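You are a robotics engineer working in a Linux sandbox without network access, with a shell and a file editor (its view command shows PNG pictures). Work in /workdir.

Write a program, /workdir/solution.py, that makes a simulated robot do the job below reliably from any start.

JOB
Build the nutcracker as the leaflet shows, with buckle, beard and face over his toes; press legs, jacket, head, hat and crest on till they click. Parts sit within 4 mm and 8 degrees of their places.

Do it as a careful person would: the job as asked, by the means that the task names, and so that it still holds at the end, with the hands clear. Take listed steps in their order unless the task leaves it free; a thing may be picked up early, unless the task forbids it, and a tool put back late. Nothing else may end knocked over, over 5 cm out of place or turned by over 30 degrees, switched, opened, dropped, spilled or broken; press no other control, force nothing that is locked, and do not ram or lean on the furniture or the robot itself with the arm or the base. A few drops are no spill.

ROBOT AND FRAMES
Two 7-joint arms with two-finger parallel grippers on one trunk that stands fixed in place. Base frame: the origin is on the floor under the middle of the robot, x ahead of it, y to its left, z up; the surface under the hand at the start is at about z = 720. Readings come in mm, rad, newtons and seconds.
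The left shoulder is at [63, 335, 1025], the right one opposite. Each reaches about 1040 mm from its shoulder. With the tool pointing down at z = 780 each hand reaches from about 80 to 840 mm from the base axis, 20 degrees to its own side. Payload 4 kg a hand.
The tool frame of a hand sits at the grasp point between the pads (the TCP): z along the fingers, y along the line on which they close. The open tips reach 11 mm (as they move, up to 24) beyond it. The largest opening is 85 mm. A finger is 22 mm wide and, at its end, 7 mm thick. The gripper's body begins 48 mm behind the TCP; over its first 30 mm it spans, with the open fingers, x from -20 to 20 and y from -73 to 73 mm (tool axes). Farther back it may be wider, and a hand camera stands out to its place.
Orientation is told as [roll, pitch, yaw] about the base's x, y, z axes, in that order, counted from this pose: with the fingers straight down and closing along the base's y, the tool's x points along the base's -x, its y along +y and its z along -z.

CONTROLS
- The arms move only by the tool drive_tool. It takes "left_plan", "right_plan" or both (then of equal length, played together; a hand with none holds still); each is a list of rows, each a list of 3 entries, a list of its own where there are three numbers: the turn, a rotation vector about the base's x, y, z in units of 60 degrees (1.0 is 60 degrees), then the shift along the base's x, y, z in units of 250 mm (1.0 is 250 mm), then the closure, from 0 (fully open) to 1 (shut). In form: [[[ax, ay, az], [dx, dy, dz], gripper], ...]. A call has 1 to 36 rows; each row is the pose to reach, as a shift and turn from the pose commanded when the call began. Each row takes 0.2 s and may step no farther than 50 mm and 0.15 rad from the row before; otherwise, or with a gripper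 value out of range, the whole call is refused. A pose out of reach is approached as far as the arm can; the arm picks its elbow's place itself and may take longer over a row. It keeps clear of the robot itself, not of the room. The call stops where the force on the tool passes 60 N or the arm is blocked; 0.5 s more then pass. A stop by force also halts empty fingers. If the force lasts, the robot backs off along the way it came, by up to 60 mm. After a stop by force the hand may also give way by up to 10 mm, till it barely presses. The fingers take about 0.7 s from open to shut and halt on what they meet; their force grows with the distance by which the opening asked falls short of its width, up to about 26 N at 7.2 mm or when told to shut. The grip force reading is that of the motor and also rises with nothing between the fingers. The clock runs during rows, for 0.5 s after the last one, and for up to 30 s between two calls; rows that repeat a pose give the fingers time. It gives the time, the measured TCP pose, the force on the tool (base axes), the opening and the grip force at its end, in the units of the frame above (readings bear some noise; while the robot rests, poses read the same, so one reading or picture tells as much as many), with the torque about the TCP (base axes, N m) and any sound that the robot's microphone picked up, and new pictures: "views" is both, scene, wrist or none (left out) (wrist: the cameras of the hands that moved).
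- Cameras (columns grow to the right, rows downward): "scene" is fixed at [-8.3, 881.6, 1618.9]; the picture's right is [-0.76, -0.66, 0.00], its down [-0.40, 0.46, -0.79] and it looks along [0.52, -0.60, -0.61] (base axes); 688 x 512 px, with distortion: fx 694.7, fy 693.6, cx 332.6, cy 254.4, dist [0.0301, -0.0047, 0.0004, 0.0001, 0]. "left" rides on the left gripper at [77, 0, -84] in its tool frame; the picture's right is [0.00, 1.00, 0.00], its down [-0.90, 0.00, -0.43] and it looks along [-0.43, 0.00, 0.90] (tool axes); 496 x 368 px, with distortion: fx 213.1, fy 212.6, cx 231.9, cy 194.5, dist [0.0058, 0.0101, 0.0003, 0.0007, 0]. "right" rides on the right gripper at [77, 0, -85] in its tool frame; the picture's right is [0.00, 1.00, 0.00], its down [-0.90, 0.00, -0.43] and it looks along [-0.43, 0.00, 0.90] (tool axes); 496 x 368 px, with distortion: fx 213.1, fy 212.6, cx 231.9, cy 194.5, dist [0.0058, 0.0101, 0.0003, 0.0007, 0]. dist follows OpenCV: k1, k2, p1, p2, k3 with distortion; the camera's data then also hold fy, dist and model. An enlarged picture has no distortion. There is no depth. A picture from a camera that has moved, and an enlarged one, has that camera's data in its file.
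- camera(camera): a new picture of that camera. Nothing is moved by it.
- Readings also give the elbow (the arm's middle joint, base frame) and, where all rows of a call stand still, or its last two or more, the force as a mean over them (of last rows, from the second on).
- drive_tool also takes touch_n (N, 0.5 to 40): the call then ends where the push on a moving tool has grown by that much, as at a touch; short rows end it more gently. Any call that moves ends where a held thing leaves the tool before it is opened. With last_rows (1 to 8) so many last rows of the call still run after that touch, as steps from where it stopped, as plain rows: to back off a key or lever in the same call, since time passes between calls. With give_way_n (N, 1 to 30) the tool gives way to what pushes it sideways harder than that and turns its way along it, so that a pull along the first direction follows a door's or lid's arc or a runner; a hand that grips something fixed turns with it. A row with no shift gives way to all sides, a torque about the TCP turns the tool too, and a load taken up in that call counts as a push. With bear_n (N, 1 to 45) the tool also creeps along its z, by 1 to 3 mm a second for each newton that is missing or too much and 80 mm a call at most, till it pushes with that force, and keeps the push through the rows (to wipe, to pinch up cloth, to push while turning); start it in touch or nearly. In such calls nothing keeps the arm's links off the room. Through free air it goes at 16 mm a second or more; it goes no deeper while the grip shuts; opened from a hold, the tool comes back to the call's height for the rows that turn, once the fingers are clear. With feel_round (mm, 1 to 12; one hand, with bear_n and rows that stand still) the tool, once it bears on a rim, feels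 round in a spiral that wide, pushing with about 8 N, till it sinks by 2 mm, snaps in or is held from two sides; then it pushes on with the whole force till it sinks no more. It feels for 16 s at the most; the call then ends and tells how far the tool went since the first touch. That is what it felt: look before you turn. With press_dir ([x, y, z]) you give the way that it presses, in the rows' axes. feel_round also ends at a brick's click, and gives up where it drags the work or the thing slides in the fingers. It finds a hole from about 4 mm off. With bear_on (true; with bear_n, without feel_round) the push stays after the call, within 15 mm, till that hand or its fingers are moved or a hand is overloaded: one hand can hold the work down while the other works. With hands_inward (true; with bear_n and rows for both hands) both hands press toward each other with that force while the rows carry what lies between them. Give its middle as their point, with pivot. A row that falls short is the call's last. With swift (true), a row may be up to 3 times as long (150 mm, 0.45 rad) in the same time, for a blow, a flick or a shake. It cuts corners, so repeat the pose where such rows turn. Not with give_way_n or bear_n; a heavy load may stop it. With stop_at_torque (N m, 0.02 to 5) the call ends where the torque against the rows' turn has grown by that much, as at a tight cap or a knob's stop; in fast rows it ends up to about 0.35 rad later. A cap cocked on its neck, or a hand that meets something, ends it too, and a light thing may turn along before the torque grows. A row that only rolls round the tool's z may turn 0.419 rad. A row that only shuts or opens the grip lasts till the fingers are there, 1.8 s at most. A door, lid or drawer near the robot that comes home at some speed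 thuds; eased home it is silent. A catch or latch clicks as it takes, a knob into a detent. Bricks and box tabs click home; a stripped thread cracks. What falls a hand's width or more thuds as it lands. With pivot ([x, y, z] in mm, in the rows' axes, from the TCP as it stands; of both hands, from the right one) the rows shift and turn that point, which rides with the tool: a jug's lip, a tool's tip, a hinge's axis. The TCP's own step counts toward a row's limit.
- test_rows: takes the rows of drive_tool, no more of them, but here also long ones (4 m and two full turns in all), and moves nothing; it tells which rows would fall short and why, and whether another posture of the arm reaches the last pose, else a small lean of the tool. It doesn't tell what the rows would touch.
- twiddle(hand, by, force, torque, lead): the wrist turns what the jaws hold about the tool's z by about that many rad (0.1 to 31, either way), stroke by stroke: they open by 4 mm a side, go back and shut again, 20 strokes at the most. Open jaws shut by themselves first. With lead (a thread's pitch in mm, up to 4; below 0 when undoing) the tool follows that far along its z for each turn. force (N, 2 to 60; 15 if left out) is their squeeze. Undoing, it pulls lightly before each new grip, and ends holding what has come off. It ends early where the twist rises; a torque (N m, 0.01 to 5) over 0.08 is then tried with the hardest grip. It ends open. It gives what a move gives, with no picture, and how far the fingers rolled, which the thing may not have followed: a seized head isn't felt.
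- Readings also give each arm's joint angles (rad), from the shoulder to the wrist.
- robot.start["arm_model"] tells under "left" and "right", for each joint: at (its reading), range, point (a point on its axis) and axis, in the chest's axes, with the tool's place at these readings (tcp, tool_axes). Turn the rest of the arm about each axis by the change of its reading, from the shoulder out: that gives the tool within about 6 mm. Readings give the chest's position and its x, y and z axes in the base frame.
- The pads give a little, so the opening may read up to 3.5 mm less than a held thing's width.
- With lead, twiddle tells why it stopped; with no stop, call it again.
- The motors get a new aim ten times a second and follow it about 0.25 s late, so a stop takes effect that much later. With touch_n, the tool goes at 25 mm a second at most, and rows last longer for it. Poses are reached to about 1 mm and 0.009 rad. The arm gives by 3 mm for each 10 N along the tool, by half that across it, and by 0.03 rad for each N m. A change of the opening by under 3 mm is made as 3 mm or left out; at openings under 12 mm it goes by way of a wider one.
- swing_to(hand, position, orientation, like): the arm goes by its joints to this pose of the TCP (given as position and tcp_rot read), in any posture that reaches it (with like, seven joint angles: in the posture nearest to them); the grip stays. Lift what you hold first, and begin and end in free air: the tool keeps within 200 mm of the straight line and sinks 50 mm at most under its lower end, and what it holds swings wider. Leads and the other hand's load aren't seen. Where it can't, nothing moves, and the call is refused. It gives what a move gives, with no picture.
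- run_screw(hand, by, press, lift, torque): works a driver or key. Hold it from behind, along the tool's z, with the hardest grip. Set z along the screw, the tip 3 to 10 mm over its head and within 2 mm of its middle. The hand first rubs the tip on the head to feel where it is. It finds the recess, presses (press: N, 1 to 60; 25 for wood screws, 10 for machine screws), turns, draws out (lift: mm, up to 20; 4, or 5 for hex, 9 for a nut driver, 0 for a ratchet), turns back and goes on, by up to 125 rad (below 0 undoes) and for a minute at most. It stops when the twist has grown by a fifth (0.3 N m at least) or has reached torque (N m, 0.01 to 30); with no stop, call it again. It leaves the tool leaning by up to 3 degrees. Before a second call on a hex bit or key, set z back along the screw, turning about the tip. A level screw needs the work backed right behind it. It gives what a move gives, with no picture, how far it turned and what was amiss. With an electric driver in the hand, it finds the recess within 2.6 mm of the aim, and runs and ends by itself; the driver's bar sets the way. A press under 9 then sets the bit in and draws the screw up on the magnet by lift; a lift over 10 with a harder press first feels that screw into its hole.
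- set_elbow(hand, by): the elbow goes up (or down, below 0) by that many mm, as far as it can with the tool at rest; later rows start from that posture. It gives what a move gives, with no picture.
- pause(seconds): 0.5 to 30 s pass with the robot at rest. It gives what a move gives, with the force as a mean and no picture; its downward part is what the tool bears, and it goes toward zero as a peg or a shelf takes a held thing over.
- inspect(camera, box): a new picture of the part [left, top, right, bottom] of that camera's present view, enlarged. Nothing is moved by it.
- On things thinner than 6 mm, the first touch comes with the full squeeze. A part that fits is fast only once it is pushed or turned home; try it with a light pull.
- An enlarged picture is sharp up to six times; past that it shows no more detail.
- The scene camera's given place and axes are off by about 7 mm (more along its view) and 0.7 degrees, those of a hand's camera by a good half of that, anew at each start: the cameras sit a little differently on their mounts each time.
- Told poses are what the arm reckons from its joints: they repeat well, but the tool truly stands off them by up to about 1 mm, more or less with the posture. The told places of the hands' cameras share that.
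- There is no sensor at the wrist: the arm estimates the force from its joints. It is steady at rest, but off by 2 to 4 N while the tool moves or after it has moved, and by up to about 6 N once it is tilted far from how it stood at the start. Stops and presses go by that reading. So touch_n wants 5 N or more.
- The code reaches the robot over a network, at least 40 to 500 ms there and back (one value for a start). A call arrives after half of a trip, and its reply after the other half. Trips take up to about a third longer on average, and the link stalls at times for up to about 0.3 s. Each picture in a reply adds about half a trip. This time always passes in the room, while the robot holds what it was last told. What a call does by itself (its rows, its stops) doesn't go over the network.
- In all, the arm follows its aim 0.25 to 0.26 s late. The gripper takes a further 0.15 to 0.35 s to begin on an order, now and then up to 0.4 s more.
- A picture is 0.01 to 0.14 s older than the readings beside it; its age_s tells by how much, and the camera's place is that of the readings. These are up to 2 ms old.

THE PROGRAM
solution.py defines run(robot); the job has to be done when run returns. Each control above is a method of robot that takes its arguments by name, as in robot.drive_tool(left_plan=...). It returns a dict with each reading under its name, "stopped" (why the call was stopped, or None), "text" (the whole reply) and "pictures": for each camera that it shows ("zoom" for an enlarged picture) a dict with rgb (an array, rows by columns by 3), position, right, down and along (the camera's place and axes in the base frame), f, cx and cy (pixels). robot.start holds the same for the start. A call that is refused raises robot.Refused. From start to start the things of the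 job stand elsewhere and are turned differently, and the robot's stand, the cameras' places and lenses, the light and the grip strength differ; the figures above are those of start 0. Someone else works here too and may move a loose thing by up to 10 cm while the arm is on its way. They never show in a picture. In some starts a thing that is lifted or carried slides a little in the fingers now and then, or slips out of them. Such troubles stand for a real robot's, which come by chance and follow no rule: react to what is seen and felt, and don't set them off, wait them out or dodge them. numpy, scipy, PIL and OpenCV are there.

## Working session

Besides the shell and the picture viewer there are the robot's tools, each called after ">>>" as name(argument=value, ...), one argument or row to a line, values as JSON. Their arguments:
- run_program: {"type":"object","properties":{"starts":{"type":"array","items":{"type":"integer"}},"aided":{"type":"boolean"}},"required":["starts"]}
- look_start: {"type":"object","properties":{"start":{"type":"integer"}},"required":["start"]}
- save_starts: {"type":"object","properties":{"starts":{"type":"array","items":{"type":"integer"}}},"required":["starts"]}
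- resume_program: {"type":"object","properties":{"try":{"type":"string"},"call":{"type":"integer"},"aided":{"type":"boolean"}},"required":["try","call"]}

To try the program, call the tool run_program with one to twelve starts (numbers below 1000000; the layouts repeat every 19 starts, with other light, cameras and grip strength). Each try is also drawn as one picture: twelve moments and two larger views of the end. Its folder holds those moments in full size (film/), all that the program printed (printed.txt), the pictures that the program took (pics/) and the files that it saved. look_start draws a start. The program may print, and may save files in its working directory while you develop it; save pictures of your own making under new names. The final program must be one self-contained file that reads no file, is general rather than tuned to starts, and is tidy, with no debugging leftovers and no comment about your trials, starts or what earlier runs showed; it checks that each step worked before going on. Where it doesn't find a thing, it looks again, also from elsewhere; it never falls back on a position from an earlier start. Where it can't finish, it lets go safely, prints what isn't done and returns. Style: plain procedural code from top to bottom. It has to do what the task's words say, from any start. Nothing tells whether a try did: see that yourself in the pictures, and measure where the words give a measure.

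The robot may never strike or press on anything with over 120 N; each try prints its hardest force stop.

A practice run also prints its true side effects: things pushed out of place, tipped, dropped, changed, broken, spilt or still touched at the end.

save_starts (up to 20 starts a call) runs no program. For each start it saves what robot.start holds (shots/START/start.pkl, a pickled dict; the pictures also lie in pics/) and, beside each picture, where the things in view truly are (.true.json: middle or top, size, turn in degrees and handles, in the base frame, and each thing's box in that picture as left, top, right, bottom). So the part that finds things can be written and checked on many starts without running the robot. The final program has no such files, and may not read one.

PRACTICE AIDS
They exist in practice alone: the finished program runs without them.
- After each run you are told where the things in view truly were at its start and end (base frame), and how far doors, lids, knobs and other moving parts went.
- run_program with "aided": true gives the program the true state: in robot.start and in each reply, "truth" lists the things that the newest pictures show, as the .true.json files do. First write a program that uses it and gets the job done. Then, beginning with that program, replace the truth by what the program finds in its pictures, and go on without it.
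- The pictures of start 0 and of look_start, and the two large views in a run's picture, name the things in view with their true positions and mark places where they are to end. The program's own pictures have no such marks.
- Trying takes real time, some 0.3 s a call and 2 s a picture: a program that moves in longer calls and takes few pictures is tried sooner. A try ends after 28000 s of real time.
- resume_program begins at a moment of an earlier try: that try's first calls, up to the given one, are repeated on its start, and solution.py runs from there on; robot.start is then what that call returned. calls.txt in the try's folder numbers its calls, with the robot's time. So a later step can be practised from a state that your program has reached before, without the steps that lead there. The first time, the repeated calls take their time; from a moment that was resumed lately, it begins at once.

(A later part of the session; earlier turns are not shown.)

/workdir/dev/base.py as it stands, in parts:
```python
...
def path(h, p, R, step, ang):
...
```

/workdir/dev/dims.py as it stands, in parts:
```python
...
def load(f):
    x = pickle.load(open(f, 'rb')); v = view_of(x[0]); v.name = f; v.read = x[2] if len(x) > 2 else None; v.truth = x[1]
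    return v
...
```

View /tmp/b.png

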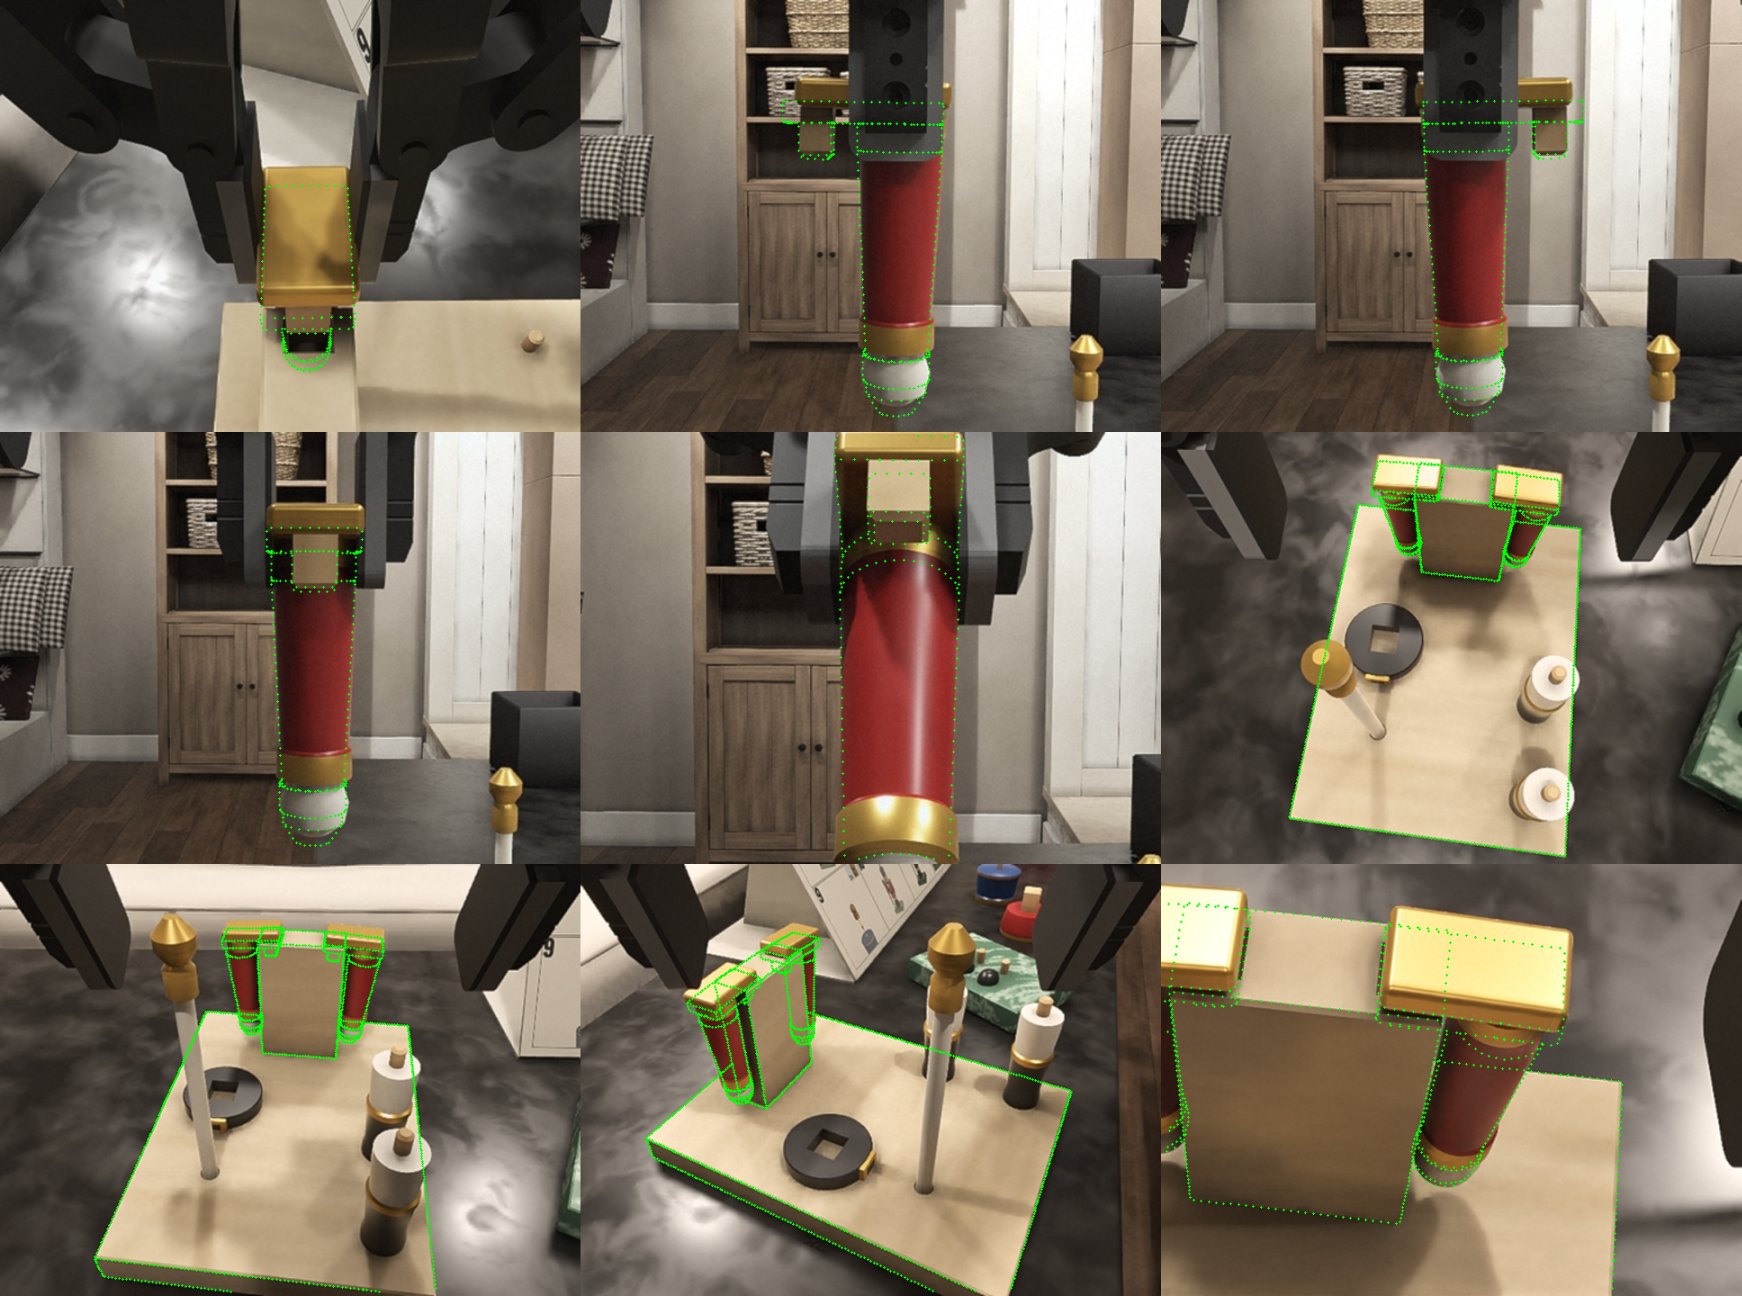

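```bash
mkdir -p /workdir/src; cd /workdir; cat > src/a_shapes.py <<'E'
"""Builds the nutcracker: finds each part with the hand cameras, plans a grip for it and presses it on.

Lengths are in mm. A pose is a 4x4 matrix. A part's z is its upright axis and its front is -y.
"""
from types import SimpleNamespace as Bag

import cv2
import numpy as np
from scipy.ndimage import gaussian_filter, maximum_filter
from scipy.spatial import ConvexHull, Delaunay, cKDTree
from scipy.spatial.transform import Rotation as Rot

UP = np.array([0.0, 0.0, 1.0])
COLOURS = ['red', 'gold', 'wood', 'skin', 'blue', 'green', 'white', 'black']


# ---------------------------------------------------------------- poses

def norm(v):
    return np.linalg.norm(v, axis=-1)


def unit(v):
    return v / np.maximum(norm(v), 1e-9)[..., None]


def ramp(value, low, high):
    return np.clip((value - low) / (high - low), 0, 1)


def frame(rot=np.eye(3), at=(0, 0, 0)):
    pose = np.eye(4)
    pose[:3, :3], pose[:3, 3] = rot, at
    return pose


def shift(*by):
    return frame(at=np.ravel(by))


def turn(axis, degrees):
    return frame(Rot.from_euler(axis, degrees, degrees=True).as_matrix())


def spin(vector):
    return Rot.from_rotvec(vector).as_matrix()


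def rotvec(rot):
    return Rot.from_matrix(rot).as_rotvec()


def inverse(pose):
    return np.linalg.inv(pose)


def apply(pose, points):
    return points @ pose[:3, :3].T + pose[:3, 3]


def apart(a, b):
    """Distance and angle (degrees) between two poses."""
    return norm(a[:3, 3] - b[:3, 3]), np.degrees(norm(rotvec(a[:3, :3] @ b[:3, :3].T)))


# ---------------------------------------------------------------- shapes of the things

def turned(colour, *profile, at=(0, 0), sides=24, arc=None, oval=1.0):
    """A round piece, from rows of (radius, height)."""
    a = np.radians(np.linspace(*arc, sides) if arc else np.arange(sides) * 360 / sides)
    return colour, np.array([np.c_[at[0] + r * np.cos(a), at[1] + oval * r * np.sin(a), np.full(sides, z)]
                             for r, z in profile])


def squared(colour, *profile, at=(0, 0)):
    """A four-sided piece, from rows of (half width, half depth, height[, shift along y])."""
    return colour, np.array([[(at[0] + i * x, at[1] + sum(off) + j * y, z)
                              for i, j in ((1, -1), (1, 1), (-1, 1), (-1, -1))] for x, y, z, *off in profile], float)


def pair(make, x):
    return [make(x), make(-x)]


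SHAPES = {
    'leaflet': [squared('white', (210, 1.5, 0, 1.5), (210, 1.5, 265, 154.5)),
                squared('white', (210, 94, 0, 99), (210, 94, 3, 99))],
    'board': [squared('wood', (85, 115, 0), (85, 115, 20.5)),
              squared('wood', (28, 11.2, 20.5), (28, 11.2, 109.5), at=(0, 75))],
    'plinth': [squared('green', (65, 47, 0), (65, 47, 23), (64, 46, 24)),
               turned('hole', (5.5, 24), at=(-47, -28), sides=12),
               *pair(lambda x: turned('wood', (4, 24), (4, 35.8), (2.8, 37), at=(x, 0), sides=12), 14.5),
               *pair(lambda x: turned('black', (9.5, 24), (8.7, 28.6), (6.7, 32.7), (3.6, 35.2), (0.5, 36.2),
                                      at=(x, -24), sides=16, oval=1.16), 14.5)],
    'leg': [turned('black', (11.8, 0), (11.8, 6), (10.7, 13), (12.1, 36.6)),
            turned('gold', (13, 36.6), (13, 41), (11.6, 42)), turned('white', (11.6, 42), (12.6, 68)),
            turned('wood', (4, 68), (4, 77.5), (2.6, 79), sides=12), turned('hole', (5.3, 0), sides=12)],
    'skirt': [turned('gold', (29, 0), (29, 4.9), sides=32), turned('red', (29, 4.9), (28.6, 11), (25.1, 28), sides=32),
              squared('wood', (9, 9, 28), (9, 9, 49.5), (7.5, 7.5, 51))],
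    'belt': [turned('black', (25.2, 0), (26, 0.8), (26, 10.2), (25.2, 11), sides=32),
             squared('hole', (9.3, 9.3, 11)), squared('hole', (10.3, 10.3, 0)),
             squared('gold', (7.9, 1.4, 0.5), (7.9, 1.4, 10.5), at=(0, -26.8))],
    'jacket': [turned('red', (24, 0), (25, 1), (28, 57), (27, 58), sides=32), turned('gold', (12.5, 58), (12.5, 66)),
               squared('wood', (7, 7, 66), (7, 7, 75.5), (5.5, 5.5, 77)), squared('hole', (10.4, 10.4, 0)),
               *pair(lambda x: squared('hole', (5.3, 6.3, 58), at=(x, 0)), 19.5),
               squared('red', (5, 3.6, 3, 38.5), (5, 3.6, 52, 29.4)),
               squared('white', (1, 3.3, 28.4, -26.8), (11, 3.3, 43.8, -28.8), (11, 3.3, 63.9, -28.8))],
    'arm': [squared('gold', (18.9, 10.8, 0), (18.9, 10.8, 5), (17.9, 9.8, 6.2)),
            squared('wood', (3, 4, -12.5), (4, 5, -11.5), (4, 5, 0), at=(-13.3, 0)),
            turned('gold', (10.6, -7.4), (10.6, 0), at=(7.7, 0), sides=20),
            turned('red', (8.4, -58), (10.4, -7.4), at=(7.7, 0), sides=20),
            turned('gold', (9.1, -64), (9.1, -58), at=(7.7, 0), sides=20),
            turned('white', (3.5, -76), (7.6, -71), (6.5, -64), at=(7.7, 0), sides=12)],
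    'head': [turned('white', (27.2, 2), (27.2, 21), (24.2, 40.7), sides=20, arc=(-15, 195)),
             turned('skin', (22.6, 0), (23.6, 1), (24, 41), (23, 42), sides=32),
             squared('skin', (3.6, 5.5, 18, -25.5), (1.5, 2, 31, -22)),
             turned('wood', (6, 42), (6, 51.5), (4.5, 53), sides=16), squared('hole', (8.3, 8.3, 0))],
    'hat': [turned('gold', (26, 0), (26, 7.6), sides=32), turned('blue', (26, 7.6), (25, 8.9), (27.4, 34.7), sides=32),
            turned('gold', (27.4, 34.7), (28.1, 38.9), sides=32), turned('blue', (28.1, 38.9), (27, 40), sides=32),
            turned('wood', (3.5, 40), (3.5, 47.8), (2.3, 49), sides=12), turned('hole', (7.2, 0), sides=16)],
    'crest': [turned('gold', (9, 0), (9, 9.4), (6.35, 12.3), (9, 15.7), (9.5, 20.4), (6.9, 25.2), (1.7, 28.3), sides=20),
              turned('hole', (4.9, 0), sides=12)],
    'staff': [turned('white', (4.4, 0), (4.4, 137), sides=16),
              turned('gold', (6.9, 137), (6.9, 150), (4.1, 152), (9, 157.5), (9, 164), (3, 171), sides=16)],
}


def build(pieces, spacing):
    """Turns pieces into convex solids (for sight lines), points on their edges and coloured points on their skin."""
    solids, edges, skin = [], [], []
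    for colour, rings in pieces:
        count, sides = rings.shape[:2]
        after = np.roll(rings, -1, 1)
        if colour == 'hole':
            out = UP if rings[0, 0, 2] > 0 else -UP
            edges += [(a, b, out, out, True) for a, b in zip(rings[0], after[0])]
            continue
        faces = unit(np.cross(after[1:] - rings[:-1], rings[1:] - after[:-1]))
        around = np.concatenate([np.tile(-UP, (1, sides, 1)), faces, np.tile(UP, (1, sides, 1))])
        for i, j in np.ndindex(count, sides):
            edges.append((rings[i, j], after[i, j], around[i, j], around[i + 1, j], around[i, j] @ around[i + 1, j] < 0.85))
        for i, j in np.ndindex(count - 1, sides):
            edges.append((rings[i, j], rings[i + 1, j], faces[i, j - 1], faces[i, j], sides == 4))
        for i in range(count - 1):
            normals = np.vstack([faces[i], -UP, UP])
            solids.append(np.c_[normals, np.sum(normals * np.vstack([rings[i], rings[i, 0], rings[i + 1, 0]]), 1)])
        middles = np.repeat(rings[[0, -1]].mean(1, keepdims=True), sides, 1)
        low = np.concatenate([middles[:1], rings])
        high = np.concatenate([rings, middles[1:]])
        corners = np.array([low, np.roll(low, -1, 1), np.roll(high, -1, 1), high]).reshape(4, -1, 3)
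        for a, b, c in (corners[[0, 1, 2]], corners[[0, 2, 3]]):
            area = norm(np.cross(b - a, c - a)) / 2
            skin.append(np.c_[a, b, c, around.reshape(-1, 3), area, np.full(len(a), COLOURS.index(colour))])
    rows = []
    for a, b, left, right, sharp in edges:
        steps = int(norm(b - a) / spacing * 1.5 + 0.75)
        rows += [np.r_[a + (b - a) * (i + 0.5) / steps, unit(b - a), left, right, sharp] for i in range(steps)]
    rows, skin = np.array(rows), np.vstack(skin)
    area = np.cumsum(skin[:, 12])
    marks = np.arange(0.5, area[-1] / spacing ** 2)
    skin = skin[np.searchsorted(area, marks * spacing ** 2)]
    u, v = np.sqrt(marks * 0.7548777 % 1)[:, None], (marks * 0.5698403 % 1)[:, None]
    points = (1 - u) * skin[:, :3] + u * (1 - v) * skin[:, 3:6] + u * v * skin[:, 6:9]
    outer = ~inside(solids, points + 0.3 * skin[:, 9:12])
    corners = np.vstack([rings.reshape(-1, 3) for _, rings in pieces])
    return Bag(solids=solids, edge=rows[:, :3], along=rows[:, 3:6], left=rows[:, 6:9], right=rows[:, 9:12],
               sharp=rows[:, 12] > 0, skin=points[outer], normal=skin[outer, 9:12], colour=skin[outer, 13].astype(int),
               corners=corners, middle=(corners.min(0) + corners.max(0)) / 2,
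               radius=norm(corners.max(0) - corners.min(0)) / 2)


def inside(solids, points):
    return np.any([(points @ planes[:, :3].T < planes[:, 3]).all(1) for planes in solids], 0)


def hidden(solids, points, eye):
    """Which of the points have one of the solids between them and the eye."""
    rays = unit(eye - points)
    start = points + 0.4 * rays
    out = np.zeros(len(points), bool)
    for planes in solids:
        rate = rays @ planes[:, :3].T
        meet = (planes[:, 3] - 0.03 - start @ planes[:, :3].T) / np.where(np.abs(rate) < 1e-9, 1e-9, rate)
        enter = np.where(rate < 0, meet, 0).max(1).clip(0)
        out |= enter < np.minimum(np.where(rate >= 0, meet, 1e4).min(1), norm(eye - points))
    return out


SPACING = {'leaflet': 12, 'board': 5, 'plinth': 3, 'crest': 1.3}
MODELS = {kind: build(pieces, SPACING.get(kind, 2)) for kind, pieces in SHAPES.items()}
E
cat > /tmp/col.py <<'E'
import sys,time,json,pickle; t=time.time(); exec(open('/workdir/src/a_shapes.py').read()); print(time.time()-t,{k:(len(m.edge),len(m.skin),len(m.solids)) for k,m in MODELS.items()})
import collections
import matplotlib
E
python3 /tmp/col.py
```

```text
0.6942899227142334 {'leaflet': (680, 2936, 2), 'board': (708, 4345, 2), 'plinth': (1528, 4043, 14), 'leg': (2136, 1585, 8), 'skirt': (1672, 2776, 5), 'belt': (1008, 1520, 4), 'jacket': (2930, 4385, 9), 'arm': (1918, 1732, 9), 'head': (2855, 3008, 8), 'hat': (2332, 2856, 7), 'crest': (1256, 1122, 6), 'staff': (2400, 1402, 6)}Traceback (most recent call last):
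  File "/tmp/col.py", line 3, in <module>
    import matplotlib
ModuleNotFoundError: No module named 'matplotlib'
```

```bash
cd /workdir; cat > dev/truth.py <<'E'
import json
KIND={'plinth':'plinth','skirt':'skirt','belt':'belt','sleeved':'arm','staff':'staff','leg':'leg','jacket':'jacket','head':'head','tall hat':'hat','crest':'crest','board':'board','leaflet':'leaflet'}
def kind_of(name): return next(v for k,v in KIND.items() if k in name)
def true_things(s):
    T={}
    for c in ('scene','left','right'):
        for t in json.load(open(f'/workdir/shots/{s}/pics/000_{c}.true.json'))['things']: T[t['name'],tuple(t['centre'])]=t
    return list(T.values())
E
cat > /tmp/col.py <<'E'
import sys,time,json,pickle; exec(open('/workdir/src/a_shapes.py').read()); sys.path.insert(0,'/workdir/dev')
from truth import *
import collections
D=collections.defaultdict(list); G=[]
for s in range(19):
    st=pickle.load(open(f'shots/{s}/start.pkl','rb'))
    for h in ('left','right'):
        p=st['pictures'][h]; C=frame(np.c_[p['right'],p['down'],p['along']],p['position']); img=cv2.GaussianBlur(p['rgb'],(0,0),.7).astype(float)
        def px(P):
            X=apply(inverse(C),P); uv=np.round(X[:,:2]/X[:,2:]*p['f']+[p['cx'],p['cy']]).astype(int)
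            ok=(uv>=0).all(1)&(uv<[496,368]).all(1)&((uv[:,1]<p['cy']+35)|(np.abs(uv[:,0]-p['cx'])<60)&(uv[:,1]<320))
            return img[uv[ok,1],uv[ok,0]]
        g=np.mgrid[560:740:10,-500:700:10,720:721].reshape(3,-1).T; c=px(g); c=c[(c.max(1)-c.min(1)<0.3*c.max(1))&(c.max(1)>30)]
        gain=np.median(c/c.mean(1,keepdims=True),0); G.append([s,*gain,np.median(c.mean(1))])
        for t in true_things(s):
            k=kind_of(t['name']); m=MODELS[k]
            if t['tilt']>10: 
                if k=='crest': c=px(np.array([t['centre']])+[[0,0,5]]); D['crest'].append((c,gain))
                continue
            T=shift(t['centre'])@turn('z',t['yaw'])@shift(-m.middle); eye=apply(inverse(T),C[:3,3])
            vis=(np.sum(unit(eye-m.skin)*m.normal,1)>0.5); vis[vis]=~hidden(m.solids,m.skin[vis],eye)
            for ci in set(m.colour):
                P=m.skin[vis&(m.colour==ci)]
                if len(P)>150:
                    c=px(apply(T,P[::max(1,len(P)//40)])); D[k+'_'+COLOURS[ci]].append((c,gain))
print(np.round(np.percentile(np.array(G)[:,1:],[0,10,50,90,100],axis=0),2))
for k,v in sorted(D.items()):
    for wb in (0,1):
        c=np.vstack([a/(g if wb else 1) for a,g in v]).astype(np.float32)
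        if not len(c): continue
        hsv=cv2.cvtColor(c[None]/255,cv2.COLOR_RGB2HSV)[0]; hsv[:,0]=(hsv[:,0]+60)%360-60
        q=np.percentile(hsv,[10,25,50,75,90],axis=0)
        print(k.ljust(14),wb,str(len(c)).rjust(5),'H',np.round(q[:,0]),'S',np.round(q[:,1],2),'V',np.round(q[:,2],2))
E
python3 /tmp/col.py
```

```text
[[  0.99   0.98   0.85  59.  ]
 [  1.01   0.99   0.89  63.07]
 [  1.06   1.     0.93  82.83]
 [  1.12   1.01   0.99 107.65]
 [  1.14   1.04   1.01 157.67]]
arm_gold       0  1241 H [30. 35. 42. 48. 55.] S [0.23 0.32 0.44 0.53 0.65] V [0.44 0.58 0.84 0.98 1.  ]
arm_gold       1  1241 H [32. 39. 48. 56. 68.] S [0.15 0.24 0.35 0.45 0.6 ] V [0.41 0.54 0.79 0.92 0.98]
arm_red        0  1233 H [ 5.  6.  8. 17. 28.] S [0.43 0.61 0.68 0.71 0.73] V [0.33 0.38 0.44 0.49 0.56]
arm_red        1  1233 H [ 4.  5.  6. 16. 30.] S [0.34 0.56 0.64 0.66 0.69] V [0.31 0.35 0.41 0.46 0.52]
belt_black     0   594 H [ 24.  30.  34.  38. 195.] S [0.05 0.08 0.17 0.25 0.33] V [0.26 0.39 0.52 0.69 0.83]
belt_black     1   594 H [ 29.  38.  49. 213. 223.] S [0.02 0.05 0.08 0.13 0.22] V [0.24 0.37 0.5  0.66 0.82]
board_wood     0   832 H [31. 34. 37. 40. 47.] S [0.12 0.19 0.25 0.34 0.4 ] V [0.36 0.56 0.79 0.91 0.99]
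board_wood     1   832 H [34. 39. 44. 53. 87.] S [0.06 0.09 0.15 0.23 0.31] V [0.34 0.54 0.74 0.86 0.93]
crest          0    12 H [37. 37. 40. 41. 44.] S [0.45 0.51 0.54 0.59 0.68] V [0.43 0.57 0.65 0.81 0.85]
crest          1    12 H [39. 42. 43. 45. 48.] S [0.36 0.42 0.49 0.53 0.59] V [0.39 0.54 0.6  0.77 0.8 ]
hat_blue       0   601 H [219. 221. 224. 228. 236.] S [0.1  0.18 0.3  0.39 0.46] V [0.17 0.37 0.58 0.67 0.74]
hat_blue       1   601 H [220. 221. 222. 223. 225.] S [0.19 0.29 0.39 0.48 0.54] V [0.19 0.4  0.63 0.71 0.79]
head_skin      0   452 H [20. 25. 28. 32. 52.] S [0.05 0.09 0.26 0.33 0.4 ] V [0.33 0.54 0.76 0.95 1.  ]
head_skin      1   452 H [19. 25. 28. 40. 89.] S [0.03 0.07 0.17 0.24 0.33] V [0.31 0.51 0.73 0.92 0.99]
head_white     0   441 H [24. 27. 36. 42. 51.] S [0.04 0.11 0.14 0.22 0.34] V [0.26 0.42 0.55 0.71 0.84]
head_white     1   441 H [ 24.  31.  42.  57. 152.] S [0.03 0.05 0.09 0.14 0.22] V [0.26 0.4  0.53 0.69 0.8 ]
jacket_red     0   112 H [-1.  2.  8. 13. 26.] S [0.21 0.33 0.45 0.6  0.77] V [0.26 0.36 0.5  0.7  0.83]
jacket_red     1   112 H [-7. -2.  1.  9. 33.] S [0.08 0.27 0.36 0.52 0.73] V [0.24 0.33 0.47 0.65 0.75]
leaflet_white  0    43 H [30. 36. 37. 40. 50.] S [0.09 0.1  0.11 0.13 0.16] V [0.38 0.64 0.76 0.8  0.82]
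leaflet_white  1    43 H [ 72.  96. 169. 200. 203.] S [0.02 0.02 0.09 0.1  0.11] V [0.38 0.62 0.75 0.78 0.8 ]
leg_black      0   695 H [30. 32. 35. 37. 41.] S [0.19 0.24 0.29 0.35 0.4 ] V [0.13 0.15 0.24 0.6  0.76]
leg_black      1   695 H [33. 36. 39. 42. 45.] S [0.14 0.18 0.21 0.25 0.33] V [0.12 0.14 0.23 0.57 0.73]
leg_white      0   930 H [31. 33. 36. 43. 56.] S [0.02 0.07 0.17 0.27 0.39] V [0.43 0.54 0.73 0.91 1.  ]
leg_white      1   930 H [ 38.  41.  50. 196. 211.] S [0.03 0.05 0.1  0.17 0.3 ] V [0.41 0.51 0.69 0.89 1.01]
plinth_green   0  1100 H [ 72.  97. 122. 138. 154.] S [0.07 0.11 0.15 0.19 0.23] V [0.23 0.55 0.71 0.84 0.93]
plinth_green   1  1100 H [141. 151. 158. 168. 185.] S [0.08 0.13 0.17 0.22 0.26] V [0.23 0.55 0.71 0.83 0.93]
skirt_red      0  1021 H [ 0.  2.  3.  7. 15.] S [0.24 0.4  0.62 0.75 0.78] V [0.28 0.36 0.51 0.72 0.85]
skirt_red      1  1021 H [-6. -1.  1.  3. 16.] S [0.17 0.35 0.57 0.72 0.75] V [0.27 0.34 0.48 0.68 0.82]
skirt_wood     0   646 H [12. 21. 30. 36. 40.] S [0.2  0.27 0.37 0.5  0.57] V [0.46 0.54 0.67 0.89 0.97]
skirt_wood     1   646 H [ 8. 21. 31. 43. 56.] S [0.11 0.17 0.28 0.44 0.52] V [0.42 0.51 0.63 0.83 0.91]
staff_white    0   251 H [30. 34. 36. 40. 45.] S [0.13 0.18 0.22 0.25 0.3 ] V [0.49 0.69 0.78 0.83 0.87]
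staff_white    1   251 H [38. 41. 46. 54. 69.] S [0.05 0.08 0.11 0.15 0.19] V [0.49 0.64 0.72 0.79 0.85]
```

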